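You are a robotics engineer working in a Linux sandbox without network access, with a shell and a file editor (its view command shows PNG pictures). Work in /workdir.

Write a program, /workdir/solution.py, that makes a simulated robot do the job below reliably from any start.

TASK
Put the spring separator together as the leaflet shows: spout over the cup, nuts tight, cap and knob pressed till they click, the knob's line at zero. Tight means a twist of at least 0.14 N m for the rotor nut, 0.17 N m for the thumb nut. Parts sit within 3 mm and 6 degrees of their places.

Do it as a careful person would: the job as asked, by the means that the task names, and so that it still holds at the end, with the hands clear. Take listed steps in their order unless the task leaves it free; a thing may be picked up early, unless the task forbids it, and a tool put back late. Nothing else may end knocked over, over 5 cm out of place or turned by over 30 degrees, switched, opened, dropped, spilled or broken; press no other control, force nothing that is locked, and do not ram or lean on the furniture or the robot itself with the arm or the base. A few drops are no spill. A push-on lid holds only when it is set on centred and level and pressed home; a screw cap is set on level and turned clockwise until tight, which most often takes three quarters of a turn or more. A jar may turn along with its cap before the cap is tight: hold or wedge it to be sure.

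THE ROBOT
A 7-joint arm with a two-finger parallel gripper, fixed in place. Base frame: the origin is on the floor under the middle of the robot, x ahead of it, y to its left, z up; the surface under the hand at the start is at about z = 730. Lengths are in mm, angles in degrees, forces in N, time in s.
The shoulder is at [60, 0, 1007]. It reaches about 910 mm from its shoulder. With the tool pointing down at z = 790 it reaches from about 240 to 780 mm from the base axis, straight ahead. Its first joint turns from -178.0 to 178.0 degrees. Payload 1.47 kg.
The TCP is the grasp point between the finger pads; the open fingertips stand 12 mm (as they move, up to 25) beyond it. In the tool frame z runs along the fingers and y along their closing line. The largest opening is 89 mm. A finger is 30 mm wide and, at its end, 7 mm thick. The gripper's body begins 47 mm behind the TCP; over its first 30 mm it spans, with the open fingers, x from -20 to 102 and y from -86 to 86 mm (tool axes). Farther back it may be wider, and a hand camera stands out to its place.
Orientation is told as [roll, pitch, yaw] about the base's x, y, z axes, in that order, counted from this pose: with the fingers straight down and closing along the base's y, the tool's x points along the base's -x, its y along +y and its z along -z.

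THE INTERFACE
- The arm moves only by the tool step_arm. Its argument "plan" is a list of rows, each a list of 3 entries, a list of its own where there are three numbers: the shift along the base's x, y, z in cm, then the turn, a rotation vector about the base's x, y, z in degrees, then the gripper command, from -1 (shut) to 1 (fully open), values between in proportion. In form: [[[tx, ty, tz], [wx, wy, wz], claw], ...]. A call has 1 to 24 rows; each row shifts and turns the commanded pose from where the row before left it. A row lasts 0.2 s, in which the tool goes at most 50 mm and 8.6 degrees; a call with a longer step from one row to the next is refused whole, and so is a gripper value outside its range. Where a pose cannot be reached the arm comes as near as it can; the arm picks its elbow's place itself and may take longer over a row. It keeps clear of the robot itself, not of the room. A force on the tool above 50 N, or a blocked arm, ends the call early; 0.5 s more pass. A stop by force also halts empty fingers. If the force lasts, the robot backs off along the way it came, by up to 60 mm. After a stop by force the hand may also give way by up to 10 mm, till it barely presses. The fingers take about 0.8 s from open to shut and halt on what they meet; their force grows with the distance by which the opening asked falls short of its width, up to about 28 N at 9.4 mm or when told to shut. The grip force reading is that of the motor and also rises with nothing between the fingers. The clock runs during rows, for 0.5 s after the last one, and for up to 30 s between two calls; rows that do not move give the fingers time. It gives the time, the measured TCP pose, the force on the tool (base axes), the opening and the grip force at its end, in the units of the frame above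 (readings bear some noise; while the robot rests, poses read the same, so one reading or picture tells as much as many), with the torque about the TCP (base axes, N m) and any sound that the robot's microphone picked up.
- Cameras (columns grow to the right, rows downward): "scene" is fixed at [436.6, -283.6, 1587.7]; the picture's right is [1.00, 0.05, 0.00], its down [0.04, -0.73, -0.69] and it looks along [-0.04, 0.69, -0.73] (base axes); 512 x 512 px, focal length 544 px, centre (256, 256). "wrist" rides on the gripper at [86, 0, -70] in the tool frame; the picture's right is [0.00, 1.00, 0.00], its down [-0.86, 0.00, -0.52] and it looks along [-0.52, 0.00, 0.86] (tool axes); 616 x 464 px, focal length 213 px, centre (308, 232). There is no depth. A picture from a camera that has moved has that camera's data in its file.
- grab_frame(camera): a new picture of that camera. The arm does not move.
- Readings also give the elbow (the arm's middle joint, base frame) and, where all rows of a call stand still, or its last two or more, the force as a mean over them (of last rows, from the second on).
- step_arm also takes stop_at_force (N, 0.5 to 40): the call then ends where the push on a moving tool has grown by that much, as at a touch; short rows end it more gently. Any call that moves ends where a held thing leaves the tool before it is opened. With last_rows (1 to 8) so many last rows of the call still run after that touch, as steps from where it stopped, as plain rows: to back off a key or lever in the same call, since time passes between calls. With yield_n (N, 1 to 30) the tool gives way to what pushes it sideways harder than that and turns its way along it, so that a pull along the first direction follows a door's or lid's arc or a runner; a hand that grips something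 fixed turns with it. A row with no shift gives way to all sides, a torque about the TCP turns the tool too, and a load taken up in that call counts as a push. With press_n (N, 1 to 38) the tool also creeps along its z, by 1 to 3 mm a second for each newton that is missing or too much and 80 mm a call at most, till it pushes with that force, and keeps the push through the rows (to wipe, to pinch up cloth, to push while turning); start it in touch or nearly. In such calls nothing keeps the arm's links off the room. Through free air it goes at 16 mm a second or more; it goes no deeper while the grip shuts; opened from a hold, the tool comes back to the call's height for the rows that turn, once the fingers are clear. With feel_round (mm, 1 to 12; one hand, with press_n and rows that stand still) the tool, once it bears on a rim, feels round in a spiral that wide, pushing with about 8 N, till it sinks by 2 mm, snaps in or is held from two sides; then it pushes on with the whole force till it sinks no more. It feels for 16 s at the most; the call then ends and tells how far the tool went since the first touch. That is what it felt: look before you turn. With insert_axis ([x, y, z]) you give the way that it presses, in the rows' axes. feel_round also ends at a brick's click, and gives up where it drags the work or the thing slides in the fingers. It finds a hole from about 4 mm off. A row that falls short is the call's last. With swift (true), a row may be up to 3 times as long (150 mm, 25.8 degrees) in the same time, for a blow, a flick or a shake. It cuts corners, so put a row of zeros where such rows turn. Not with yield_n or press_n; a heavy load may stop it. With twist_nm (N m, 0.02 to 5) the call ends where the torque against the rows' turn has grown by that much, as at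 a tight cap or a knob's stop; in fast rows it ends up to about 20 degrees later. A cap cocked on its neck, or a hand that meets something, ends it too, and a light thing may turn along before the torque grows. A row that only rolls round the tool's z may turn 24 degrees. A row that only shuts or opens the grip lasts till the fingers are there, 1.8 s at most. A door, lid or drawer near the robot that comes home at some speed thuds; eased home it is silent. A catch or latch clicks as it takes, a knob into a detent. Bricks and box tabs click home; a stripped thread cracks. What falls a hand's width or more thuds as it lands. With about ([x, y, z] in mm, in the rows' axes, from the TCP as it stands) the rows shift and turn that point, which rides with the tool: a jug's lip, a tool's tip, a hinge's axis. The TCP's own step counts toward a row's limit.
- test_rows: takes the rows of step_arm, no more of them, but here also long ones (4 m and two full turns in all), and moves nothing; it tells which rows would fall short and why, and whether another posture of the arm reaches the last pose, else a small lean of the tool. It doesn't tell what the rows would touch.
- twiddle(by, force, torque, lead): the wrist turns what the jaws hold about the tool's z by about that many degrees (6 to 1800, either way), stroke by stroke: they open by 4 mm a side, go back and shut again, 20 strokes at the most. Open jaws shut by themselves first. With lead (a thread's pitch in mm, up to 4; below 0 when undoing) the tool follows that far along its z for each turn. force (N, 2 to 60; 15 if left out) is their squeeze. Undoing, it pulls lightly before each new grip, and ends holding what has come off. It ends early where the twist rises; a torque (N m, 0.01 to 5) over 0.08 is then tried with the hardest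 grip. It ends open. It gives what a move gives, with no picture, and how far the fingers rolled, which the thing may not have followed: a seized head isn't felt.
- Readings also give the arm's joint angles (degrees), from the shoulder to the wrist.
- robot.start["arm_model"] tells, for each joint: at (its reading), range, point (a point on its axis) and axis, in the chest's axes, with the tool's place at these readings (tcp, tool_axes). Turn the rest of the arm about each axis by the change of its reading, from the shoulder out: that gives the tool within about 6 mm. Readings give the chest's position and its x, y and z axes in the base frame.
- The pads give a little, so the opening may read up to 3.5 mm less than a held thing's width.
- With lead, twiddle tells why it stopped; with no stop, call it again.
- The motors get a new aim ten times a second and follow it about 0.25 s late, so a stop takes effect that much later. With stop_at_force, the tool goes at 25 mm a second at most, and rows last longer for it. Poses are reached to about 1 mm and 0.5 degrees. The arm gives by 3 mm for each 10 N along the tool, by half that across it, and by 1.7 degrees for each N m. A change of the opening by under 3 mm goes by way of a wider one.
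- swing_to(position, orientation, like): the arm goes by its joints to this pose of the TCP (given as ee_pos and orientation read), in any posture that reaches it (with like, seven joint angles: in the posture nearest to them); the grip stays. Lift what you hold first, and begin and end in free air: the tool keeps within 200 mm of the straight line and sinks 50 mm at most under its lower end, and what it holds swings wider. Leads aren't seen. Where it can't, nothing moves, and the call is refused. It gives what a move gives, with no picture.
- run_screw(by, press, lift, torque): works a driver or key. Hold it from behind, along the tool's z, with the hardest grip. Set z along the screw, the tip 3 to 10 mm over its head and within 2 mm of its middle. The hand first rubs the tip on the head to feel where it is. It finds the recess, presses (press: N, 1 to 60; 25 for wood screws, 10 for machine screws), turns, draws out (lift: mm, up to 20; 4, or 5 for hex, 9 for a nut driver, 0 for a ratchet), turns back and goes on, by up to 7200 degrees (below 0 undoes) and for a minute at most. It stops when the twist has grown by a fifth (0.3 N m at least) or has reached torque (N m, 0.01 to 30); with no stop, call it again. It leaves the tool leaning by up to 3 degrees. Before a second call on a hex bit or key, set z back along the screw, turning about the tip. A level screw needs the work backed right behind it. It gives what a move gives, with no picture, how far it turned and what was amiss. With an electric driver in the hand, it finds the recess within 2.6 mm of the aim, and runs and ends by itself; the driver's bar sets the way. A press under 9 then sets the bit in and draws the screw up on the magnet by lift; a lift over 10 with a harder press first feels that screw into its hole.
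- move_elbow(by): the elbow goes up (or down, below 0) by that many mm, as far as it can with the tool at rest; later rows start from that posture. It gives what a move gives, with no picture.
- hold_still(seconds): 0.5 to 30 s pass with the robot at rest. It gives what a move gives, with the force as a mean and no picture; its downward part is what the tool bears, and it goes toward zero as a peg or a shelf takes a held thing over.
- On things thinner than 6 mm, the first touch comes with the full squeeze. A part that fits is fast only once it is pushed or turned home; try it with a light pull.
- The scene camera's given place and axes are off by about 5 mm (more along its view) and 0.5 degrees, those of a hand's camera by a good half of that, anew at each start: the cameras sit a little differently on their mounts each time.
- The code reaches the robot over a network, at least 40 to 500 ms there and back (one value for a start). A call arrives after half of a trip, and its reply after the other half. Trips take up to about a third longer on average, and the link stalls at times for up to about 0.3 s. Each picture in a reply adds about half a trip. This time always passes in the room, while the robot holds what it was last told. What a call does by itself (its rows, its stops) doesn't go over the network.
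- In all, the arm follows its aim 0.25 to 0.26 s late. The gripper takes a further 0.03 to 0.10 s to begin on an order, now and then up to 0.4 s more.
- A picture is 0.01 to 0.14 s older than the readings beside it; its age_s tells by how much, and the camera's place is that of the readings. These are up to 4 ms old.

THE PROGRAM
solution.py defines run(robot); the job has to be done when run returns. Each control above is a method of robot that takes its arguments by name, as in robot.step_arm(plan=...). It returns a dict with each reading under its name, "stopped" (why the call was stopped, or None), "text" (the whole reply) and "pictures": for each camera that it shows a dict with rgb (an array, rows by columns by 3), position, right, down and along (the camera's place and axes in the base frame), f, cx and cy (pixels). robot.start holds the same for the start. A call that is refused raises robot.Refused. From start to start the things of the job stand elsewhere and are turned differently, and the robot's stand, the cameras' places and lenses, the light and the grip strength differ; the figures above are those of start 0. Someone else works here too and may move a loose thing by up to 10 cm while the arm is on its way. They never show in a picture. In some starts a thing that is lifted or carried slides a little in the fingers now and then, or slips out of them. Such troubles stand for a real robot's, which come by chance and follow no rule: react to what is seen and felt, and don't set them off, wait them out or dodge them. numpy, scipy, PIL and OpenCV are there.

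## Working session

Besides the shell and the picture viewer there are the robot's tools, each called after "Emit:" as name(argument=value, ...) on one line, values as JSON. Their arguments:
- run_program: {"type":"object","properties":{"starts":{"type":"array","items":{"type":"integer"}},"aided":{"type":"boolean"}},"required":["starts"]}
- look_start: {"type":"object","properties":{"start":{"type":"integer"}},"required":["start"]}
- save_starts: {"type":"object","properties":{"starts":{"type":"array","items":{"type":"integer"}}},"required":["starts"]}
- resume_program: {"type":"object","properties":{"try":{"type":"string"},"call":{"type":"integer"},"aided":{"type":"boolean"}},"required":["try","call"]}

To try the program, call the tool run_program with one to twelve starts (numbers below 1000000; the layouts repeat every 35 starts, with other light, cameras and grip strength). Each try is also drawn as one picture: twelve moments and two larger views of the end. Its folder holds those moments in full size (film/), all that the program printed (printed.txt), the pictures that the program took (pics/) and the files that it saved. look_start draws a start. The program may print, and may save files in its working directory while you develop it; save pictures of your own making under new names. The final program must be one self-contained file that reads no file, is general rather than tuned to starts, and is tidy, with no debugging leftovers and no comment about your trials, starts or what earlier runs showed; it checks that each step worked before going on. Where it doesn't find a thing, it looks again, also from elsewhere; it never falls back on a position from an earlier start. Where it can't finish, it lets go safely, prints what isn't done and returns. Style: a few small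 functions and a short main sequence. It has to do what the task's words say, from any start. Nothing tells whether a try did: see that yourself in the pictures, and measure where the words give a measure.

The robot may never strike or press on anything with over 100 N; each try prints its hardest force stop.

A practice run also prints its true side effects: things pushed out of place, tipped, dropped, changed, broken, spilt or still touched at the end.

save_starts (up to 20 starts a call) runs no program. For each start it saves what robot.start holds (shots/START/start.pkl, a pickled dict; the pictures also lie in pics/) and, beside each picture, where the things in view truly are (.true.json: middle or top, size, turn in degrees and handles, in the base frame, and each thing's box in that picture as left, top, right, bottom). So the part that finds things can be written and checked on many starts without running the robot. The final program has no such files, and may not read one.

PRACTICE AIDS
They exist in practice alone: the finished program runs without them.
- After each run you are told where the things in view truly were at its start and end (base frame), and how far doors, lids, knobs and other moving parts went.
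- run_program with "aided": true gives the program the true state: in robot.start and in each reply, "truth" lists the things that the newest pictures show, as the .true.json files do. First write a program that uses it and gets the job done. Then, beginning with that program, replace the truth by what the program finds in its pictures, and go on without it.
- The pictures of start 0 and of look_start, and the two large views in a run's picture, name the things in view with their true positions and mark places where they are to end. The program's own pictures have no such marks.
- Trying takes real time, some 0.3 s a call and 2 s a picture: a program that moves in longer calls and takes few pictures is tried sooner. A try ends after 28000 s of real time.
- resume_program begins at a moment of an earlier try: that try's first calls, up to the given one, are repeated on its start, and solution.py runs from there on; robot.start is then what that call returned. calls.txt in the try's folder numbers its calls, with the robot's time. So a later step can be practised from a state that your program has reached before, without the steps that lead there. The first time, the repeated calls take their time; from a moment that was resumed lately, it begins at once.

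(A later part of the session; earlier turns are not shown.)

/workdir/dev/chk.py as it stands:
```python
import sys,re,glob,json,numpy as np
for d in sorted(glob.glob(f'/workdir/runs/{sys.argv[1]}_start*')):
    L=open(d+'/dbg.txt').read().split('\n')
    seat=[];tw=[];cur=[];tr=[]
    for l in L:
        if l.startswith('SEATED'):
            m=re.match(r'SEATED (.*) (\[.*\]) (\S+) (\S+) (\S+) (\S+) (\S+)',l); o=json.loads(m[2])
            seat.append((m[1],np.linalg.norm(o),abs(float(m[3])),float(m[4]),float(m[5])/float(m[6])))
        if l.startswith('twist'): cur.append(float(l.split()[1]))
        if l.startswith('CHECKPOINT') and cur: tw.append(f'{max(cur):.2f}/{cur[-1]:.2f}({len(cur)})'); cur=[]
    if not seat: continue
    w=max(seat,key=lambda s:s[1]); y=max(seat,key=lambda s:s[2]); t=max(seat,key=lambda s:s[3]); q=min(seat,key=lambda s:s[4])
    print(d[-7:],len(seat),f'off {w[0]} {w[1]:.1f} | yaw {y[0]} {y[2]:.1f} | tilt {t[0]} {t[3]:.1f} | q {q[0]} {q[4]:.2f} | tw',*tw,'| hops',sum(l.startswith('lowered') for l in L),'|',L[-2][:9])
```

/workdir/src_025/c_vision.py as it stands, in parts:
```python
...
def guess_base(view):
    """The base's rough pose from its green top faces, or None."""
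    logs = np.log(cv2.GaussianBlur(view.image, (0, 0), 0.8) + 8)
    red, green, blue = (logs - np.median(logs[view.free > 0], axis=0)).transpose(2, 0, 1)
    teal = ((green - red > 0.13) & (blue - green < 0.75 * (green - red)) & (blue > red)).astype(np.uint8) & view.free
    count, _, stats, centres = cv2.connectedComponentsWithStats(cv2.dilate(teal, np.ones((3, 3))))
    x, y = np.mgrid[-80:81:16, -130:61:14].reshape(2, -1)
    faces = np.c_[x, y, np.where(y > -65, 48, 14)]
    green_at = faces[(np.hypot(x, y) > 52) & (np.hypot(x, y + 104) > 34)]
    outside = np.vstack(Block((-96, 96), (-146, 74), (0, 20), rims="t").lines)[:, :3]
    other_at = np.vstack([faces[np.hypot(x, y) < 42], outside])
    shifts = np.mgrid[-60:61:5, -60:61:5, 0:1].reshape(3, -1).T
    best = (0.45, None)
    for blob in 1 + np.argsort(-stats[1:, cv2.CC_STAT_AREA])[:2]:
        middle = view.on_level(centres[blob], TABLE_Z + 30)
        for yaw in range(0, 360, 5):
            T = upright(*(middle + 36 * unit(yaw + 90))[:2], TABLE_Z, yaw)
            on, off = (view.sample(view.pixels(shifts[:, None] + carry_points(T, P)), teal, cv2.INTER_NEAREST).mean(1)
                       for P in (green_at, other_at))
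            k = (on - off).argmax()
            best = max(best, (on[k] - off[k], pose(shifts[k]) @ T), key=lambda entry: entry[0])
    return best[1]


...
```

Emit:
run_program(starts=[101,102,103,104,105,106,107,108,109,110,111,112])

```text
start 101: the program ran to its end; ended at 1490 s after 637 calls; force stops 0; side effects: none; picture: runs/026_start101/film.png
truly, at the start (base frame, mm): spacer ring middle [160.0, 488.0, 735.0], turned 128.0 degrees; rotor middle [137.0, 586.0, 743.0], turned 37.0 degrees; rotor paddle middle [319.0, 380.0, 749.0], turned 33.0 degrees; rotor paddle middle [337.0, 353.0, 749.0], turned 33.0 degrees; rotor paddle middle [354.0, 326.0, 749.0], turned 33.0 degrees; rotor paddle middle [372.0, 299.0, 749.0], turned 33.0 degrees; liner ring middle [98.0, 716.0, 750.0], turned -43.0 degrees; catch cup middle [411.0, 405.0, 750.0], turned -72.0 degrees; separator drum middle [278.0, 768.0, 774.0], turned 30.0 degrees; drum lid middle [627.0, 471.0, 744.0], turned 142.0 degrees; hopper middle [595.0, 341.0, 756.0], turned -133.0 degrees; rotor nut middle [27.0, 623.0, 741.0], turned -102.0 degrees; thumb nut middle [285.0, 444.0, 738.0], turned -28.0 degrees; thumb nut middle [518.0, 426.0, 738.0], turned -98.0 degrees; hopper cap middle [460.0, 336.0, 742.0], turned -42.0 degrees; speed knob middle [499.0, 289.0, 738.0], turned -141.0 degrees
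truly, at the end (base frame, mm): rotor middle [403.0, 594.0, 806.0], turned 45.0 degrees; rotor paddle middle [382.0, 616.0, 812.0], turned 135.0 degrees; rotor paddle middle [382.0, 572.0, 812.0], turned 44.0 degrees; rotor paddle middle [424.0, 572.0, 812.0], turned -44.0 degrees; liner ring middle [403.0, 594.0, 800.0], turned -58.0 degrees; catch cup middle [331.0, 521.0, 766.0], turned -11.0 degrees; separator drum middle [387.0, 578.0, 824.0], turned -45.0 degrees; drum lid middle [402.0, 593.0, 877.0], turned 135.0 degrees; hopper middle [402.0, 592.0, 904.0], turned -103.0 degrees; rotor nut middle [403.0, 594.0, 830.0], turned -72.0 degrees; thumb nut middle [355.0, 642.0, 882.0], turned -90.0 degrees; thumb nut middle [451.0, 546.0, 882.0], turned -74.0 degrees; hopper cap middle [402.0, 593.0, 937.0], turned -27.0 degrees; speed knob middle [372.0, 478.0, 755.0], turned -42.0 degrees; separator base middle [377.0, 568.0, 808.0], turned -45.0 degrees; paddle rest middle [346.0, 339.0, 736.0], turned -57.0 degrees
cup: it is not where it was
the separator is together

start 102: the program ran to its end; ended at 1779 s after 842 calls; force stops 0; side effects: none; picture: runs/026_start102/film.png
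truly, at the start (base frame, mm): spacer ring middle [144.0, 403.0, 735.0], turned -107.0 degrees; rotor middle [302.0, 739.0, 743.0], turned -175.0 degrees; rotor paddle middle [345.0, 256.0, 749.0], turned 49.0 degrees; rotor paddle middle [369.0, 235.0, 749.0], turned 49.0 degrees; rotor paddle middle [394.0, 214.0, 749.0], turned 49.0 degrees; rotor paddle middle [418.0, 193.0, 749.0], turned 49.0 degrees; liner ring middle [93.0, 618.0, 750.0], turned -56.0 degrees; catch cup middle [265.0, 379.0, 750.0], turned 22.0 degrees; separator drum middle [113.0, 802.0, 774.0], turned -139.0 degrees; drum lid middle [603.0, 443.0, 744.0], turned -96.0 degrees; hopper middle [510.0, 325.0, 756.0], turned -50.0 degrees; rotor nut middle [106.0, 463.0, 741.0], turned -27.0 degrees; thumb nut middle [377.0, 395.0, 738.0], turned -47.0 degrees; thumb nut middle [345.0, 348.0, 738.0], turned 115.0 degrees; hopper cap middle [413.0, 290.0, 742.0], turned -51.0 degrees; speed knob middle [501.0, 221.0, 738.0], turned 155.0 degrees
truly, at the end (base frame, mm): rotor middle [368.0, 558.0, 806.0], turned -135.0 degrees; liner ring middle [369.0, 558.0, 800.0], turned -56.0 degrees; catch cup middle [296.0, 487.0, 766.0], turned 23.0 degrees; separator drum middle [353.0, 544.0, 824.0], turned -47.0 degrees; drum lid middle [368.0, 559.0, 877.0], turned -45.0 degrees; hopper middle [367.0, 559.0, 904.0], turned -20.0 degrees; thumb nut middle [416.0, 511.0, 882.0], turned -18.0 degrees; thumb nut middle [320.0, 607.0, 882.0], turned 100.0 degrees; hopper cap middle [367.0, 559.0, 937.0], turned -36.0 degrees; speed knob middle [337.0, 443.0, 755.0], turned -43.0 degrees; separator base middle [342.0, 533.0, 808.0], turned -45.0 degrees; paddle rest middle [381.0, 225.0, 736.0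], turned -41.0 degrees
knob: it is not where it was
paddle: it has slipped out
paddle: the fingers missed it
drum: it has slipped out
the separator is together

start 103: the program ran to its end; ended at 1701 s after 760 calls; force stops 0; side effects: none; picture: runs/026_start103/film.png
truly, at the start (base frame, mm): spacer ring middle [348.0, 359.0, 735.0], turned -108.0 degrees; rotor middle [328.0, 546.0, 743.0], turned -38.0 degrees; rotor paddle middle [462.0, 269.0, 749.0], turned 51.0 degrees; rotor paddle middle [487.0, 249.0, 749.0], turned 51.0 degrees; rotor paddle middle [512.0, 228.0, 749.0], turned 51.0 degrees; rotor paddle middle [536.0, 208.0, 749.0], turned 51.0 degrees; liner ring middle [195.0, 591.0, 750.0], turned 150.0 degrees; catch cup middle [534.0, 307.0, 750.0], turned -49.0 degrees; separator drum middle [377.0, 767.0, 774.0], turned -153.0 degrees; drum lid middle [747.0, 451.0, 744.0], turned 30.0 degrees; hopper middle [747.0, 280.0, 756.0], turned -41.0 degrees; rotor nut middle [220.0, 474.0, 741.0], turned -124.0 degrees; thumb nut middle [587.0, 351.0, 738.0], turned 26.0 degrees; thumb nut middle [650.0, 365.0, 738.0], turned 45.0 degrees; hopper cap middle [609.0, 248.0, 742.0], turned -94.0 degrees; speed knob middle [656.0, 157.0, 738.0], turned -63.0 degrees
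truly, at the end (base frame, mm): rotor middle [544.0, 524.0, 806.0], turned -135.0 degrees; rotor paddle middle [566.0, 503.0, 812.0], turned -46.0 degrees; liner ring middle [544.0, 524.0, 800.0], turned 165.0 degrees; catch cup middle [472.0, 451.0, 766.0], turned -45.0 degrees; separator drum middle [528.0, 509.0, 824.0], turned -45.0 degrees; drum lid middle [543.0, 523.0, 877.0], turned -45.0 degrees; hopper middle [544.0, 524.0, 904.0], turned -13.0 degrees; thumb nut middle [592.0, 475.0, 882.0], turned 53.0 degrees; thumb nut middle [496.0, 571.0, 882.0], turned 48.0 degrees; hopper cap middle [544.0, 524.0, 937.0], turned -79.0 degrees; speed knob middle [513.0, 407.0, 755.0], turned -46.0 degrees; separator base middle [519.0, 498.0, 808.0], turned -45.0 degrees; paddle rest middle [495.0, 242.0, 736.0], turned -39.0 degrees
lid: it is not where it was
the separator is together

start 104: the program ran to its end; ended at 1300 s after 618 calls; force stops 0; side effects: none; picture: runs/026_start104/film.png
truly, at the start (base frame, mm): spacer ring middle [260.0, 488.0, 735.0], turned -127.0 degrees; rotor middle [200.0, 583.0, 743.0], turned 13.0 degrees; rotor paddle middle [355.0, 276.0, 749.0], turned 65.0 degrees; rotor paddle middle [383.0, 263.0, 749.0], turned 65.0 degrees; rotor paddle middle [412.0, 249.0, 749.0], turned 65.0 degrees; rotor paddle middle [441.0, 236.0, 749.0], turned 65.0 degrees; liner ring middle [192.0, 805.0, 750.0], turned -108.0 degrees; catch cup middle [494.0, 355.0, 750.0], turned -49.0 degrees; separator drum middle [352.0, 664.0, 774.0], turned -141.0 degrees; drum lid middle [704.0, 451.0, 744.0], turned -153.0 degrees; hopper middle [646.0, 243.0, 756.0], turned -46.0 degrees; rotor nut middle [145.0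, 674.0, 741.0], turned -156.0 degrees; thumb nut middle [556.0, 421.0, 738.0], turned 169.0 degrees; thumb nut middle [596.0, 297.0, 738.0], turned -87.0 degrees; hopper cap middle [535.0, 248.0, 742.0], turned -57.0 degrees; speed knob middle [618.0, 348.0, 738.0], turned -25.0 degrees
truly, at the end (base frame, mm): rotor middle [474.0, 523.0, 806.0], turned 45.0 degrees; rotor paddle middle [452.0, 502.0, 812.0], turned 45.0 degrees; liner ring middle [473.0, 522.0, 800.0], turned -125.0 degrees; catch cup middle [401.0, 451.0, 766.0], turned -49.0 degrees; separator drum middle [458.0, 507.0, 824.0], turned -45.0 degrees; drum lid middle [473.0, 524.0, 877.0], turned 135.0 degrees; hopper middle [474.0, 524.0, 904.0], turned -16.0 degrees; thumb nut middle [426.0, 571.0, 882.0], turned 108.0 degrees; thumb nut middle [522.0, 475.0, 882.0], turned -15.0 degrees; hopper cap middle [474.0, 524.0, 936.0], turned -42.0 degrees; speed knob middle [442.0, 407.0, 755.0], turned -44.0 degrees; separator base middle [448.0, 498.0, 808.0], turned -45.0 degrees; paddle rest middle [400.0, 255.0, 736.0], turned -26.0 degrees; separator leaflet middle [539.0, 767.0, 863.0], turned -52.0 degrees
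the separator is together

start 105: the program ran to its end; ended at 1201 s after 578 calls; force stops 0; side effects: none; picture: runs/026_start105/film.png
truly, at the start (base frame, mm): spacer ring middle [137.0, 445.0, 735.0], turned -168.0 degrees; rotor middle [237.0, 615.0, 743.0], turned -148.0 degrees; rotor paddle middle [323.0, 230.0, 749.0], turned 50.0 degrees; rotor paddle middle [347.0, 209.0, 749.0], turned 50.0 degrees; rotor paddle middle [372.0, 189.0, 749.0], turned 50.0 degrees; rotor paddle middle [396.0, 168.0, 749.0], turned 50.0 degrees; liner ring middle [91.0, 677.0, 750.0], turned 150.0 degrees; catch cup middle [393.0, 306.0, 750.0], turned 94.0 degrees; separator drum middle [187.0, 799.0, 774.0], turned -128.0 degrees; drum lid middle [661.0, 379.0, 744.0], turned 177.0 degrees; hopper middle [584.0, 257.0, 756.0], turned -43.0 degrees; rotor nut middle [31.0, 562.0, 741.0], turned -153.0 degrees; thumb nut middle [486.0, 369.0, 738.0], turned 100.0 degrees; thumb nut middle [507.0, 425.0, 738.0], turned 177.0 degrees; hopper cap middle [483.0, 217.0, 742.0], turned 30.0 degrees; speed knob middle [529.0, 318.0, 738.0], turned -46.0 degrees
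truly, at the end (base frame, mm): rotor middle [403.0, 524.0, 806.0], turned -135.0 degrees; rotor paddle middle [381.0, 502.0, 812.0], turned 45.0 degrees; liner ring middle [402.0, 523.0, 800.0], turned 151.0 degrees; catch cup middle [331.0, 451.0, 766.0], turned 109.0 degrees; separator drum middle [387.0, 508.0, 824.0], turned -46.0 degrees; drum lid middle [402.0, 523.0, 877.0], turned 135.0 degrees; hopper middle [402.0, 523.0, 904.0], turned -13.0 degrees; thumb nut middle [451.0, 475.0, 882.0], turned 119.0 degrees; thumb nut middle [355.0, 571.0, 882.0], turned -168.0 degrees; hopper cap middle [401.0, 522.0, 937.0], turned 60.0 degrees; speed knob middle [372.0, 407.0, 755.0], turned -47.0 degrees; separator base middle [377.0, 498.0, 808.0], turned -45.0 degrees; paddle rest middle [359.0, 200.0, 736.0], turned -40.0 degrees
the separator is together

start 106: the program ran to its end; ended at 1328 s after 673 calls; force stops 0; side effects: none; picture: runs/026_start106/film.png
truly, at the start (base frame, mm): spacer ring middle [237.0, 549.0, 735.0], turned -21.0 degrees; rotor middle [220.0, 770.0, 743.0], turned 20.0 degrees; rotor paddle middle [325.0, 284.0, 749.0], turned 27.0 degrees; rotor paddle middle [339.0, 255.0, 749.0], turned 27.0 degrees; rotor paddle middle [354.0, 227.0, 749.0], turned 27.0 degrees; rotor paddle middle [369.0, 198.0, 749.0], turned 27.0 degrees; liner ring middle [100.0, 622.0, 750.0], turned 27.0 degrees; catch cup middle [460.0, 292.0, 750.0], turned -123.0 degrees; separator drum middle [350.0, 706.0, 774.0], turned 135.0 degrees; drum lid middle [681.0, 392.0, 744.0], turned -36.0 degrees; hopper middle [623.0, 240.0, 756.0], turned -48.0 degrees; rotor nut middle [215.0, 498.0, 741.0], turned 88.0 degrees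; thumb nut middle [539.0, 358.0, 738.0], turned -33.0 degrees; thumb nut middle [592.0, 317.0, 738.0], turned 23.0 degrees; hopper cap middle [513.0, 232.0, 742.0], turned -35.0 degrees; speed knob middle [472.0, 81.0, 738.0], turned -68.0 degrees
truly, at the end (base frame, mm): rotor middle [439.0, 488.0, 806.0], turned 45.0 degrees; rotor paddle middle [417.0, 466.0, 812.0], turned 45.0 degrees; liner ring middle [438.0, 488.0, 800.0], turned 27.0 degrees; catch cup middle [366.0, 416.0, 766.0], turned -81.0 degrees; separator drum middle [422.0, 472.0, 824.0], turned -44.0 degrees; drum lid middle [437.0, 488.0, 877.0], turned -45.0 degrees; hopper middle [438.0, 488.0, 904.0], turned -33.0 degrees; thumb nut middle [486.0, 440.0, 882.0], turned -6.0 degrees; thumb nut middle [390.0, 536.0, 882.0], turned -7.0 degrees; hopper cap middle [438.0, 488.0, 937.0], turned -20.0 degrees; speed knob middle [407.0, 372.0, 755.0], turned -43.0 degrees; separator base middle [413.0, 463.0, 808.0], turned -45.0 degrees; paddle rest middle [347.0, 241.0, 736.0], turned -63.0 degrees
knob: it is not where it was
the separator is together

start 107: the program ran to its end; ended at 1286 s after 696 calls; force stops 0; side effects: none; picture: runs/026_start107/film.png
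truly, at the start (base frame, mm): spacer ring middle [309.0, 622.0, 735.0], turned -44.0 degrees; rotor middle [330.0, 429.0, 743.0], turned -138.0 degrees; rotor paddle middle [394.0, 360.0, 749.0], turned 27.0 degrees; rotor paddle middle [408.0, 332.0, 749.0], turned 27.0 degrees; rotor paddle middle [423.0, 303.0, 749.0], turned 27.0 degrees; rotor paddle middle [437.0, 275.0, 749.0], turned 27.0 degrees; liner ring middle [118.0, 704.0, 750.0], turned 87.0 degrees; catch cup middle [464.0, 398.0, 750.0], turned -44.0 degrees; separator drum middle [342.0, 759.0, 774.0], turned -60.0 degrees; drum lid middle [678.0, 514.0, 744.0], turned -26.0 degrees; hopper middle [625.0, 378.0, 756.0], turned -42.0 degrees; rotor nut middle [182.0, 563.0, 741.0], turned 63.0 degrees; thumb nut middle [515.0, 436.0, 738.0], turned -25.0 degrees; thumb nut middle [555.0, 414.0, 738.0], turned -33.0 degrees; hopper cap middle [526.0, 325.0, 742.0], turned -34.0 degrees; speed knob middle [589.0, 281.0, 738.0], turned 169.0 degrees
truly, at the end (base frame, mm): rotor middle [474.0, 594.0, 806.0], turned -135.0 degrees; rotor paddle middle [453.0, 573.0, 812.0], turned 45.0 degrees; liner ring middle [474.0, 594.0, 800.0], turned 88.0 degrees; catch cup middle [401.0, 522.0, 766.0], turned -18.0 degrees; separator drum middle [459.0, 578.0, 824.0], turned -43.0 degrees; drum lid middle [474.0, 593.0, 877.0], turned -45.0 degrees; hopper middle [474.0, 594.0, 904.0], turned -10.0 degrees; rotor nut middle [474.0, 594.0, 830.0], turned 78.0 degrees; thumb nut middle [522.0, 546.0, 882.0], turned -29.0 degrees; thumb nut middle [425.0, 642.0, 882.0], turned -5.0 degrees; hopper cap middle [474.0, 594.0, 937.0], turned -4.0 degrees; speed knob middle [442.0, 478.0, 755.0], turned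 -44.0 degrees; separator base middle [448.0, 569.0, 808.0], turned -45.0 degrees; paddle rest middle [415.0, 318.0, 736.0], turned -63.0 degrees
the separator is together

start 108: the program ran to its end; ended at 1191 s after 638 calls; force stops 0; side effects: none; picture: runs/026_start108/film.png
truly, at the start (base frame, mm): spacer ring middle [330.0, 357.0, 735.0], turned -27.0 degrees; rotor middle [342.0, 212.0, 743.0], turned 9.0 degrees; rotor paddle middle [461.0, 35.0, 749.0], turned 41.0 degrees; rotor paddle middle [482.0, 11.0, 749.0], turned 41.0 degrees; rotor paddle middle [503.0, -13.0, 749.0], turned 41.0 degrees; rotor paddle middle [524.0, -37.0, 749.0], turned 41.0 degrees; liner ring middle [220.0, 632.0, 750.0], turned 55.0 degrees; catch cup middle [448.0, 119.0, 750.0], turned -39.0 degrees; separator drum middle [349.0, 508.0, 774.0], turned 45.0 degrees; drum lid middle [749.0, 238.0, 744.0], turned -45.0 degrees; hopper middle [691.0, 88.0, 756.0], turned -51.0 degrees; rotor nut middle [127.0, 363.0, 741.0], turned -139.0 degrees; thumb nut middle [642.0, 218.0, 738.0], turned -153.0 degrees; thumb nut middle [576.0, 191.0, 738.0], turned -31.0 degrees; hopper cap middle [581.0, 80.0, 742.0], turned -40.0 degrees; speed knob middle [614.0, 5.0, 738.0], turned -10.0 degrees
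truly, at the end (base frame, mm): rotor middle [509.0, 347.0, 806.0], turned -45.0 degrees; rotor paddle middle [488.0, 325.0, 812.0], turned 45.0 degrees; rotor paddle middle [531.0, 325.0, 812.0], turned -45.0 degrees; rotor paddle middle [488.0, 368.0, 812.0], turned 135.0 degrees; rotor paddle middle [531.0, 368.0, 812.0], turned 45.0 degrees; liner ring middle [509.0, 346.0, 800.0], turned -20.0 degrees; catch cup middle [437.0, 274.0, 766.0], turned -13.0 degrees; separator drum middle [494.0, 330.0, 824.0], turned -43.0 degrees; drum lid middle [509.0, 346.0, 877.0], turned -45.0 degrees; hopper middle [508.0, 347.0, 904.0], turned -21.0 degrees; rotor nut middle [509.0, 347.0, 830.0], turned -138.0 degrees; thumb nut middle [461.0, 395.0, 882.0], turned -159.0 degrees; thumb nut middle [557.0, 298.0, 882.0], turned -6.0 degrees; hopper cap middle [508.0, 346.0, 937.0], turned -25.0 degrees; speed knob middle [478.0, 231.0, 755.0], turned -46.0 degrees; separator base middle [483.0, 321.0, 808.0], turned -45.0 degrees
rotor nut: it is not where it was
the separator is together

start 109: the program ran to its end; ended at 1095 s after 579 calls; force stops 0; side effects: none; picture: runs/026_start109/film.png
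truly, at the start (base frame, mm): spacer ring middle [207.0, 380.0, 735.0], turned 0.0 degrees; rotor middle [173.0, 598.0, 743.0], turned -33.0 degrees; rotor paddle middle [272.0, 325.0, 749.0], turned 47.0 degrees; rotor paddle middle [296.0, 303.0, 749.0], turned 47.0 degrees; rotor paddle middle [319.0, 281.0, 749.0], turned 47.0 degrees; rotor paddle middle [343.0, 260.0, 749.0], turned 47.0 degrees; liner ring middle [89.0, 708.0, 750.0], turned 104.0 degrees; catch cup middle [416.0, 336.0, 750.0], turned -55.0 degrees; separator drum middle [260.0, 756.0, 774.0], turned 57.0 degrees; drum lid middle [579.0, 470.0, 744.0], turned -128.0 degrees; hopper middle [393.0, 205.0, 756.0], turned -155.0 degrees; rotor nut middle [64.0, 525.0, 741.0], turned -170.0 degrees; thumb nut middle [455.0, 406.0, 738.0], turned 141.0 degrees; thumb nut middle [474.0, 368.0, 738.0], turned -45.0 degrees; hopper cap middle [494.0, 307.0, 742.0], turned -46.0 degrees; speed knob middle [439.0, 271.0, 738.0], turned -67.0 degrees
truly, at the end (base frame, mm): rotor middle [367.0, 559.0, 806.0], turned -45.0 degrees; rotor paddle middle [389.0, 538.0, 812.0], turned -45.0 degrees; rotor paddle middle [346.0, 581.0, 812.0], turned 135.0 degrees; rotor paddle middle [346.0, 537.0, 812.0], turned 45.0 degrees; liner ring middle [367.0, 558.0, 800.0], turned 103.0 degrees; catch cup middle [295.0, 486.0, 766.0], turned -40.0 degrees; separator drum middle [352.0, 543.0, 824.0], turned -45.0 degrees; drum lid middle [368.0, 558.0, 877.0], turned -46.0 degrees; hopper middle [368.0, 558.0, 904.0], turned -125.0 degrees; rotor nut middle [367.0, 559.0, 830.0], turned -139.0 degrees; thumb nut middle [319.0, 607.0, 882.0], turned 81.0 degrees; thumb nut middle [416.0, 511.0, 882.0],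 turned -66.0 degrees; hopper cap middle [368.0, 558.0, 937.0], turned -16.0 degrees; speed knob middle [336.0, 443.0, 755.0], turned -43.0 degrees; separator base middle [342.0, 533.0, 808.0], turned -45.0 degrees; paddle rest middle [307.0, 292.0, 736.0], turned -43.0 degrees
the separator is together

start 110: the program ran to its end; ended at 1382 s after 773 calls; force stops 0; side effects: none; picture: runs/026_start110/film.png
truly, at the start (base frame, mm): spacer ring middle [238.0, 477.0, 735.0], turned -179.0 degrees; rotor middle [287.0, 586.0, 743.0], turned 155.0 degrees; rotor paddle middle [482.0, 268.0, 749.0], turned 23.0 degrees; rotor paddle middle [494.0, 239.0, 749.0], turned 23.0 degrees; rotor paddle middle [507.0, 209.0, 749.0], turned 23.0 degrees; rotor paddle middle [520.0, 180.0, 749.0], turned 23.0 degrees; liner ring middle [197.0, 700.0, 750.0], turned -58.0 degrees; catch cup middle [390.0, 368.0, 750.0], turned 16.0 degrees; separator drum middle [393.0, 737.0, 774.0], turned -94.0 degrees; drum lid middle [728.0, 457.0, 744.0], turned -11.0 degrees; hopper middle [698.0, 284.0, 756.0], turned -135.0 degrees; rotor nut middle [88.0, 643.0, 741.0], turned -145.0 degrees; thumb nut middle [497.0, 376.0, 738.0], turned -38.0 degrees; thumb nut middle [572.0, 431.0, 738.0], turned -46.0 degrees; hopper cap middle [557.0, 320.0, 742.0], turned -47.0 degrees; speed knob middle [603.0, 279.0, 738.0], turned 36.0 degrees
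truly, at the end (base frame, mm): rotor middle [509.0, 559.0, 806.0], turned 135.0 degrees; rotor paddle middle [488.0, 537.0, 812.0], turned 45.0 degrees; liner ring middle [508.0, 559.0, 800.0], turned -57.0 degrees; catch cup middle [437.0, 486.0, 766.0], turned 15.0 degrees; separator drum middle [492.0, 543.0, 824.0], turned -45.0 degrees; drum lid middle [509.0, 558.0, 877.0], turned -45.0 degrees; hopper middle [509.0, 558.0, 904.0], turned -120.0 degrees; thumb nut middle [461.0, 607.0, 882.0], turned -58.0 degrees; thumb nut middle [557.0, 511.0, 882.0], turned -35.0 degrees; hopper cap middle [509.0, 558.0, 937.0], turned -32.0 degrees; speed knob middle [478.0, 443.0, 755.0], turned -45.0 degrees; separator base middle [483.0, 533.0, 808.0], turned -45.0 degrees; paddle rest middle [502.0, 221.0, 736.0], turned -68.0 degrees
spacer: it is not where it was
the separator is together

start 111: the program ran to its end; ended at 1288 s after 661 calls; force stops 0; side effects: none; picture: runs/026_start111/film.png
truly, at the start (base frame, mm): spacer ring middle [247.0, 365.0, 735.0], turned 147.0 degrees; rotor middle [236.0, 541.0, 743.0], turned -8.0 degrees; rotor paddle middle [346.0, 245.0, 749.0], turned 38.0 degrees; rotor paddle middle [366.0, 220.0, 749.0], turned 38.0 degrees; rotor paddle middle [386.0, 195.0, 749.0], turned 38.0 degrees; rotor paddle middle [406.0, 170.0, 749.0], turned 38.0 degrees; liner ring middle [67.0, 585.0, 750.0], turned -158.0 degrees; catch cup middle [433.0, 299.0, 750.0], turned -45.0 degrees; separator drum middle [338.0, 685.0, 774.0], turned -176.0 degrees; drum lid middle [634.0, 383.0, 744.0], turned -32.0 degrees; hopper middle [598.0, 200.0, 756.0], turned -41.0 degrees; rotor nut middle [140.0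, 495.0, 741.0], turned -21.0 degrees; thumb nut middle [495.0, 360.0, 738.0], turned 105.0 degrees; thumb nut middle [548.0, 312.0, 738.0], turned 131.0 degrees; hopper cap middle [514.0, 246.0, 742.0], turned -131.0 degrees; speed knob middle [472.0, 105.0, 738.0], turned -37.0 degrees
truly, at the end (base frame, mm): rotor middle [438.0, 488.0, 806.0], turned -46.0 degrees; rotor paddle middle [416.0, 467.0, 812.0], turned 45.0 degrees; liner ring middle [439.0, 488.0, 800.0], turned -161.0 degrees; catch cup middle [366.0, 416.0, 766.0], turned -20.0 degrees; separator drum middle [423.0, 473.0, 824.0], turned -45.0 degrees; drum lid middle [437.0, 488.0, 877.0], turned -45.0 degrees; hopper middle [437.0, 487.0, 904.0], turned -10.0 degrees; thumb nut middle [390.0, 536.0, 882.0], turned 90.0 degrees; thumb nut middle [486.0, 440.0, 882.0], turned 160.0 degrees; hopper cap middle [437.0, 487.0, 936.0], turned -115.0 degrees; speed knob middle [407.0, 372.0, 755.0], turned -48.0 degrees; separator base middle [413.0, 463.0, 808.0], turned -45.0 degrees; paddle rest middle [376.0, 208.0, 736.0], turned -52.0 degrees
rotor nut: it has slipped out
the separator is together

start 112: the program ran to its end; ended at 1293 s after 630 calls; force stops 0; side effects: none; picture: runs/026_start112/film.png
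truly, at the start (base frame, mm): spacer ring middle [203.0, 412.0, 735.0], turned -2.0 degrees; rotor middle [258.0, 623.0, 743.0], turned -29.0 degrees; rotor paddle middle [288.0, 349.0, 749.0], turned 44.0 degrees; rotor paddle middle [311.0, 326.0, 749.0], turned 44.0 degrees; rotor paddle middle [333.0, 303.0, 749.0], turned 44.0 degrees; rotor paddle middle [355.0, 280.0, 749.0], turned 44.0 degrees; liner ring middle [64.0, 633.0, 750.0], turned 49.0 degrees; catch cup middle [409.0, 337.0, 750.0], turned -35.0 degrees; separator drum middle [177.0, 761.0, 774.0], turned 160.0 degrees; drum lid middle [619.0, 397.0, 744.0], turned -37.0 degrees; hopper middle [430.0, 136.0, 756.0], turned 57.0 degrees; rotor nut middle [112.0, 487.0, 741.0], turned -13.0 degrees; thumb nut middle [460.0, 400.0, 738.0], turned -58.0 degrees; thumb nut middle [474.0, 299.0, 738.0], turned -31.0 degrees; hopper cap middle [390.0, 222.0, 742.0], turned 145.0 degrees; speed knob middle [534.0, 222.0, 738.0], turned -86.0 degrees
truly, at the end (base frame, mm): rotor middle [403.0, 523.0, 806.0], turned -135.0 degrees; rotor paddle middle [382.0, 545.0, 812.0], turned 135.0 degrees; rotor paddle middle [382.0, 502.0, 812.0], turned 45.0 degrees; liner ring middle [404.0, 523.0, 800.0], turned 49.0 degrees; catch cup middle [331.0, 451.0, 766.0], turned -21.0 degrees; separator drum middle [388.0, 509.0, 824.0], turned -45.0 degrees; drum lid middle [403.0, 524.0, 877.0], turned -45.0 degrees; hopper middle [402.0, 523.0, 904.0], turned 103.0 degrees; thumb nut middle [451.0, 475.0, 882.0], turned 80.0 degrees; thumb nut middle [355.0, 571.0, 882.0], turned -31.0 degrees; hopper cap middle [403.0, 523.0, 937.0], turned 176.0 degrees; speed knob middle [372.0, 407.0, 755.0], turned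 -44.0 degrees; separator base middle [377.0, 498.0, 808.0], turned -45.0 degrees; paddle rest middle [322.0, 314.0, 736.0], turned -46.0 degrees; separator leaflet middle [497.0, 777.0, 863.0], turned -46.0 degrees
knob: it is not where it was
the separator is together
```

```bash
cd /workdir && cp -r src src_026 && dev/py chk.py 026
```

```text
tart101 22 off liner 1.7 | yaw knob 1.2 | tilt liner 1.2 | q paddle 0.00 | tw 0.29/0.29(3) 0.33/0.33(5) 0.27/0.27(17) 0.32/0.26(2) | hops 18 | real 2529
tart102 22 off paddle 1.2 | yaw rotor 2.0 | tilt cap 1.1 | q paddle 0.00 | tw 0.25/0.20(7) 0.30/0.30(5) 0.29/0.29(18) 0.31/0.24(11) | hops 21 | real 2724
tart103 22 off paddle 7.5 | yaw rotor 3.6 | tilt rotor nut 1.0 | q paddle 0.00 | tw 0.25/0.25(10) 0.23/0.23(23) 0.25/0.24(22) 0.28/0.28(28) | hops 21 | real 3028
tart104 22 off paddle 12.5 | yaw knob 0.1 | tilt cap 1.8 | q paddle 0.00 | tw 0.26/0.19(8) 0.25/0.23(14) 0.24/0.24(25) 0.24/0.24(14) | hops 17 | real 2476
tart105 22 off thumb nut 2.1 | yaw knob 1.2 | tilt rotor nut 1.0 | q paddle 0.00 | tw 0.29/0.29(6) 0.31/0.31(4) 0.27/0.27(14) 0.31/0.29(5) | hops 16 | real 2209
tart106 22 off lid 1.3 | yaw knob 1.0 | tilt cap 1.5 | q paddle 0.00 | tw 0.23/0.23(10) 0.28/0.28(12) 0.25/0.25(28) 0.27/0.27(22) | hops 19 | real 2386
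tart107 21 off cap 2.2 | yaw drum 1.8 | tilt spacer 0.8 | q paddle 0.00 | tw 0.25/0.21(5) 0.30/0.30(4) 0.37/0.37(10) 0.37/0.30(5) | hops 18 | real 2415
tart108 22 off liner 1.4 | yaw knob 0.6 | tilt cap 1.1 | q paddle 0.00 | tw 0.31/0.28(6) 0.38/0.38(5) 0.35/0.35(17) 0.40/0.40(15) | hops 18 | real 2198
tart109 22 off paddle 7.6 | yaw lid 1.3 | tilt cap 1.2 | q paddle 0.00 | tw 0.32/0.23(10) 0.29/0.27(4) 0.28/0.26(11) 0.34/0.28(9) | hops 17 | real 2056
tart110 21 off spacer 1.2 | yaw drum 0.8 | tilt cap 1.2 | q paddle 0.00 | tw 0.28/0.28(5) 0.34/0.34(8) 0.32/0.32(20) 0.36/0.30(4) | hops 17 | real 2429
tart111 22 off thumb nut 1.6 | yaw knob 3.3 | tilt cap 1.5 | q paddle 0.00 | tw 0.26/0.26(2) 0.30/0.30(5) 0.26/0.24(12) 0.33/0.30(7) | hops 17 | real 2248
tart112 22 off drum 1.3 | yaw knob 0.5 | tilt cap 1.5 | q paddle 0.00 | tw 0.26/0.23(8) 0.32/0.30(7) 0.30/0.30(10) 0.27/0.25(7) | hops 16 | real 2290
```

View /workdir/runs/026_start102/film.png

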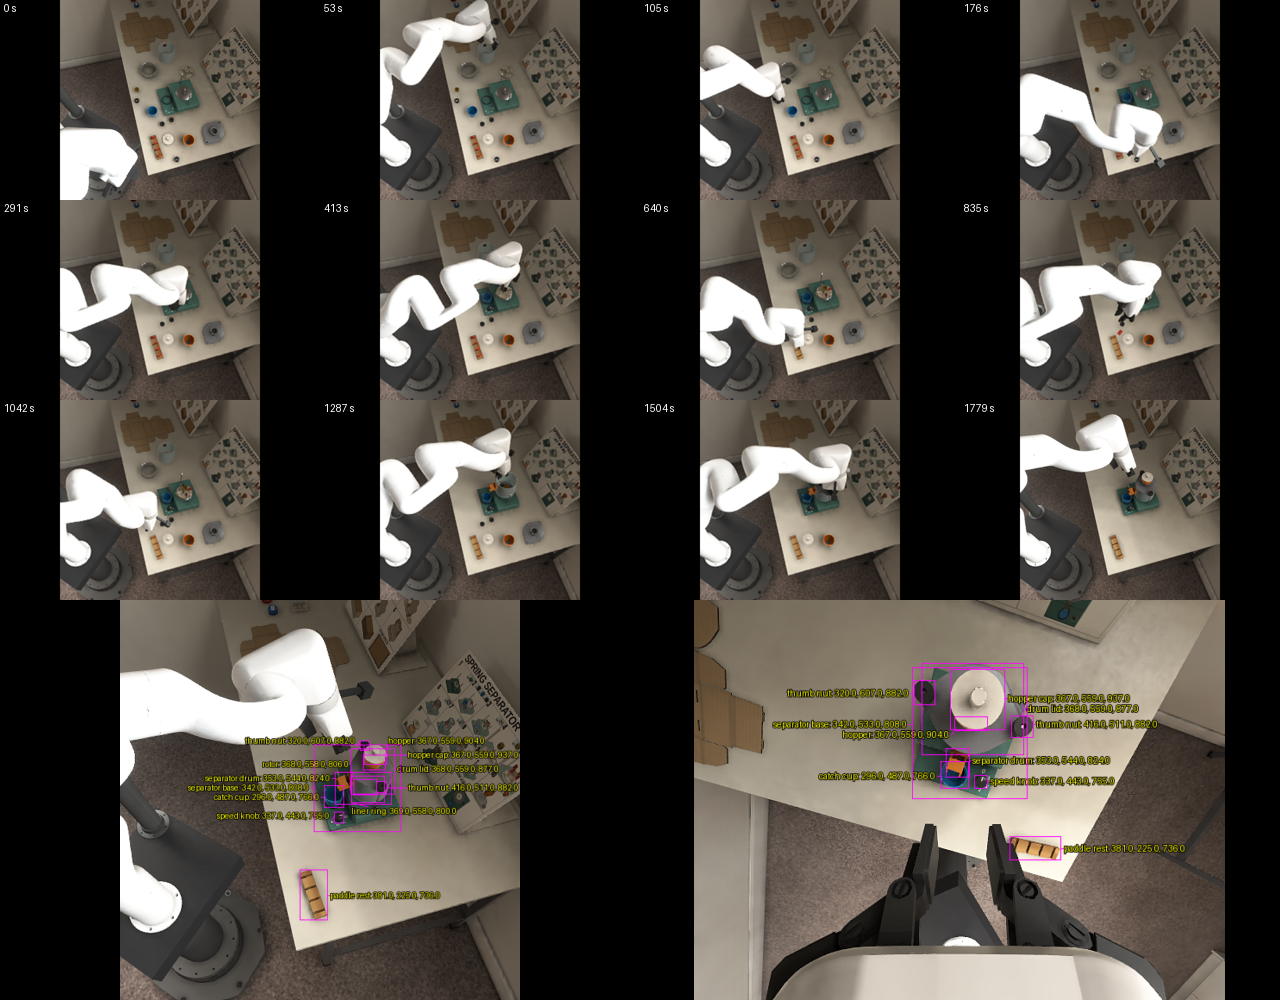

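```bash
cd /workdir && for s in 103 104 109; do echo == $s; grep -h "SEATED paddle" runs/026_start$s/dbg.txt | cut -c1-140; done; cat dev/chk.py | head -40; grep -h "RECOGNISED\|TROUBLE" runs/026_start1*/dbg.txt | cut -c1-140
```

```text
== 103
SEATED paddle [-0.0, 0.0, -0.0] -0.0 0.0 0.0 0.48 0
SEATED paddle [-0.19, 0.2, 0.04] -0.0 0.0 0.56 0.48 88
SEATED paddle [0.02, 0.35, 0.89] 0.0 0.0 0.5 0.45 47
SEATED paddle [0.03, -0.19, 7.47] -0.0 0.0 0.67 0.45 5
SEATED paddle [0.79, -0.3, 0.06] -0.0 0.0 0.53 0.45 90
SEATED paddle [0.11, 0.59, 0.18] -0.0 0.0 0.68 0.44 25
== 104
SEATED paddle [0.0, 0.0, -0.0] 0.0 0.0 0.0 0.45 0
SEATED paddle [-0.15, -0.33, 0.34] 0.0 0.0 0.45 0.45 87
SEATED paddle [0.07, 0.12, 0.06] -0.0 0.0 0.51 0.45 46
SEATED paddle [-0.2, -1.41, 12.41] 0.0 0.0 0.55 0.42 39
SEATED paddle [0.13, -1.81, 0.04] 0.0 0.0 0.44 0.42 115
SEATED paddle [0.09, -0.57, 1.31] -0.0 0.0 0.52 0.37 28
== 109
SEATED paddle [0.09, -0.0, 7.58] 0.0 0.0 0.77 0.4 1
SEATED paddle [-0.37, 0.77, 0.34] 0.0 0.0 0.48 0.4 86
SEATED paddle [0.08, 1.18, -0.05] -0.0 0.0 0.49 0.39 43
SEATED paddle [-0.0, 0.0, -0.0] 0.0 0.0 0.0 0.39 0
SEATED paddle [0.99, -0.03, 0.12] 0.0 0.0 0.48 0.39 90
SEATED paddle [0.2, 0.25, 0.64] 0.0 0.0 0.46 0.38 29
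import sys,re,glob,json,numpy as np
for d in sorted(glob.glob(f'/workdir/runs/{sys.argv[1]}_start*')):
    L=open(d+'/dbg.txt').read().split('\n')
    seat=[];tw=[];cur=[];tr=[]
    for l in L:
        if l.startswith('SEATED'):
            m=re.match(r'SEATED (.*) (\[.*\]) (\S+) (\S+) (\S+) (\S+) (\S+)',l); o=json.loads(m[2])
            seat.append((m[1],np.linalg.norm(o),abs(float(m[3])),float(m[4]),float(m[5])/float(m[6])))
        if l.startswith('twist'): cur.append(float(l.split()[1]))
        if l.startswith('CHECKPOINT') and cur: tw.append(f'{max(cur):.2f}/{cur[-1]:.2f}({len(cur)})'); cur=[]
    if not seat: continue
    w=max(seat,key=lambda s:s[1]); y=max(seat,key=lambda s:s[2]); t=max(seat,key=lambda s:s[3]); q=min(seat,key=lambda s:s[4])
    print(d[-7:],len(seat),f'off {w[0]} {w[1]:.1f} | yaw {y[0]} {y[2]:.1f} | tilt {t[0]} {t[3]:.1f} | q {q[0]} {q[4]:.2f} | tw',*tw,'| hops',sum(l.startswith('lowered') for l in L),'|',L[-2][:9])
TROUBLE it is not where it was
RECOGNISED cup [477.45, 468.06, 750.0] 0.0 0.0 0.6 0.89
TROUBLE it is not where it was
RECOGNISED knob [554.69, 264.63, 738.5] 0.0 0.0 0.7 0.99
TROUBLE it has slipped out
RECOGNISED paddle [391.68, 850.47, 755.93] 17.63 11.1 0.0 0.02
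RECOGNISED paddle [357.43, 303.42, 731.16] 89.92 -0.95 0.75 0.93
TROUBLE the fingers missed it
RECOGNISED paddle [357.84, 303.52, 731.53] 89.91 -0.6 0.75 0.92
RECOGNISED paddle [299.69, 301.54, 743.9] 0.0 0.0 0.64 0.76
TROUBLE it has slipped out
RECOGNISED drum [363.08, 549.81, 835.2] 5.5 56.17 0.2 0.88
RECOGNISED drum [303.19, 616.01, 837.37] 31.54 41.31 0.22 1.0
TROUBLE it is not where it was
RECOGNISED lid [776.56, 366.19, 744.54] 0.17 5.82 0.56 0.96
TROUBLE it is not where it was
RECOGNISED knob [541.49, 138.07, 738.5] 0.0 0.0 0.67 1.0
TROUBLE it is not where it was
RECOGNISED rotor nut [180.12, 304.85, 741.0] 0.0 0.0 0.61 0.89
TROUBLE it is not where it was
RECOGNISED spacer [216.34, 541.15, 735.0] 0.0 0.0 0.56 0.98
RECOGNISED spacer [523.76, 496.49, 876.98] 68.82 132.51 0.25 0.43
RECOGNISED spacer [750.79, 646.37, 769.53] 63.15 25.16 0.27 0.95
RECOGNISED spacer [744.86, 636.03, 780.87] 74.73 36.48 0.26 0.97
TROUBLE it has slipped out
RECOGNISED rotor nut [187.45, 482.54, 741.35] 89.4 -0.6 0.61 0.88
RECOGNISED rotor nut [174.53, 476.08, 741.0] 0.0 0.0 0.54 0.99
TROUBLE it is not where it was
RECOGNISED knob [611.82, 254.04, 738.5] 0.0 0.0 0.71 0.99
```

```bash
cd /workdir && printf '\n\n' >> src/h_handling.py && dev/build.sh && grep -n "dbg\|truth\|open(\|pickle\|\.save" solution.py; awk 'length>120{print FILENAME": "FNR}' solution.py; wc -l solution.py; python3 -m pyflakes solution.py 2>&1 | head; python3 - <<'EOF'
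import ast,re,collections
src=open('/workdir/solution.py').read(); t=ast.parse(src)
names=collections.Counter(re.findall(r'[A-Za-z_]\w*',src))
for n in ast.walk(t):
    if isinstance(n,(ast.FunctionDef,ast.ClassDef)) and names[n.name]<2: print('unused',n.name)
    if isinstance(n,ast.FunctionDef):
        st={x.id for x in ast.walk(n) if isinstance(x,ast.Name) and isinstance(x.ctx,ast.Store)}|{a.arg for a in n.args.args}
        ld={x.id for x in ast.walk(n) if isinstance(x,ast.Name) and isinstance(x.ctx,ast.Load)}
        u=st-ld-{'_','self'}
        if u: print(n.name,u)
        if n.end_lineno-n.lineno>30: print('long',n.name,n.end_lineno-n.lineno)
for n in t.body:
    if isinstance(n,ast.Assign):
        for x in ast.walk(n.targets[0]):
            if isinstance(x,ast.Name) and names[x.id]<2: print('unused const',x.id)
    if isinstance(n,(ast.Import,ast.ImportFrom)):
        for a in n.names:
            if names[(a.asname or a.name)]<2: print('unused import',a.name)
print(re.findall(r'\n\n\n\n+',src), [m.start() for m in re.finditer(r'[^\n]\n\n?# ---',src)])
EOF
grep -n "#" solution.py | grep -v -- "-----"; tail -c 200 solution.py
```

```text
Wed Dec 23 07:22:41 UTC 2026
1741 solution.py
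python3.13: No module named pyflakes
long fit 37
guess_base {'count'}
unused run
edges {'eye'}
edges {'eye'}
[] []
25:SETBACKS = (Trouble, ValueError)  # a picture that shows nothing of use leaves the fits without data
91:# A solid tells which points are inside it. It lists the edges that a camera sees, and the lines that
92:# cover its skin, as rows of point and tangent.
213:# The base's frame lies on the table under the spindle: x along the tie rods, -y toward the cup.
214:# A part's frame lies in the middle of its underside. A tint is log(R/G), log(B/G) and log(G),
215:# counted from the table's own.
(trouble)
    undone = [f"{'tighten' if step is tighten else 'fit'} the {kind.name}" for step, kind, _ in steps]
    print("not done: " + ", ".join(undone) if undone else "the separator is together")
```

```bash
cd /workdir && sed -i 's/count, _, stats, centres = cv2/_, _, stats, centres = cv2/' src/c_vision.py && dev/build.sh && python3 -c "import solution" && rm -rf __pycache__ && cp solution.py final_027.py && cp -r src src_027 && md5sum solution.py
```

```text
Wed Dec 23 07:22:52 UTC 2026
3e0f59ad03380480b4d54685a2c757f0  solution.py
```

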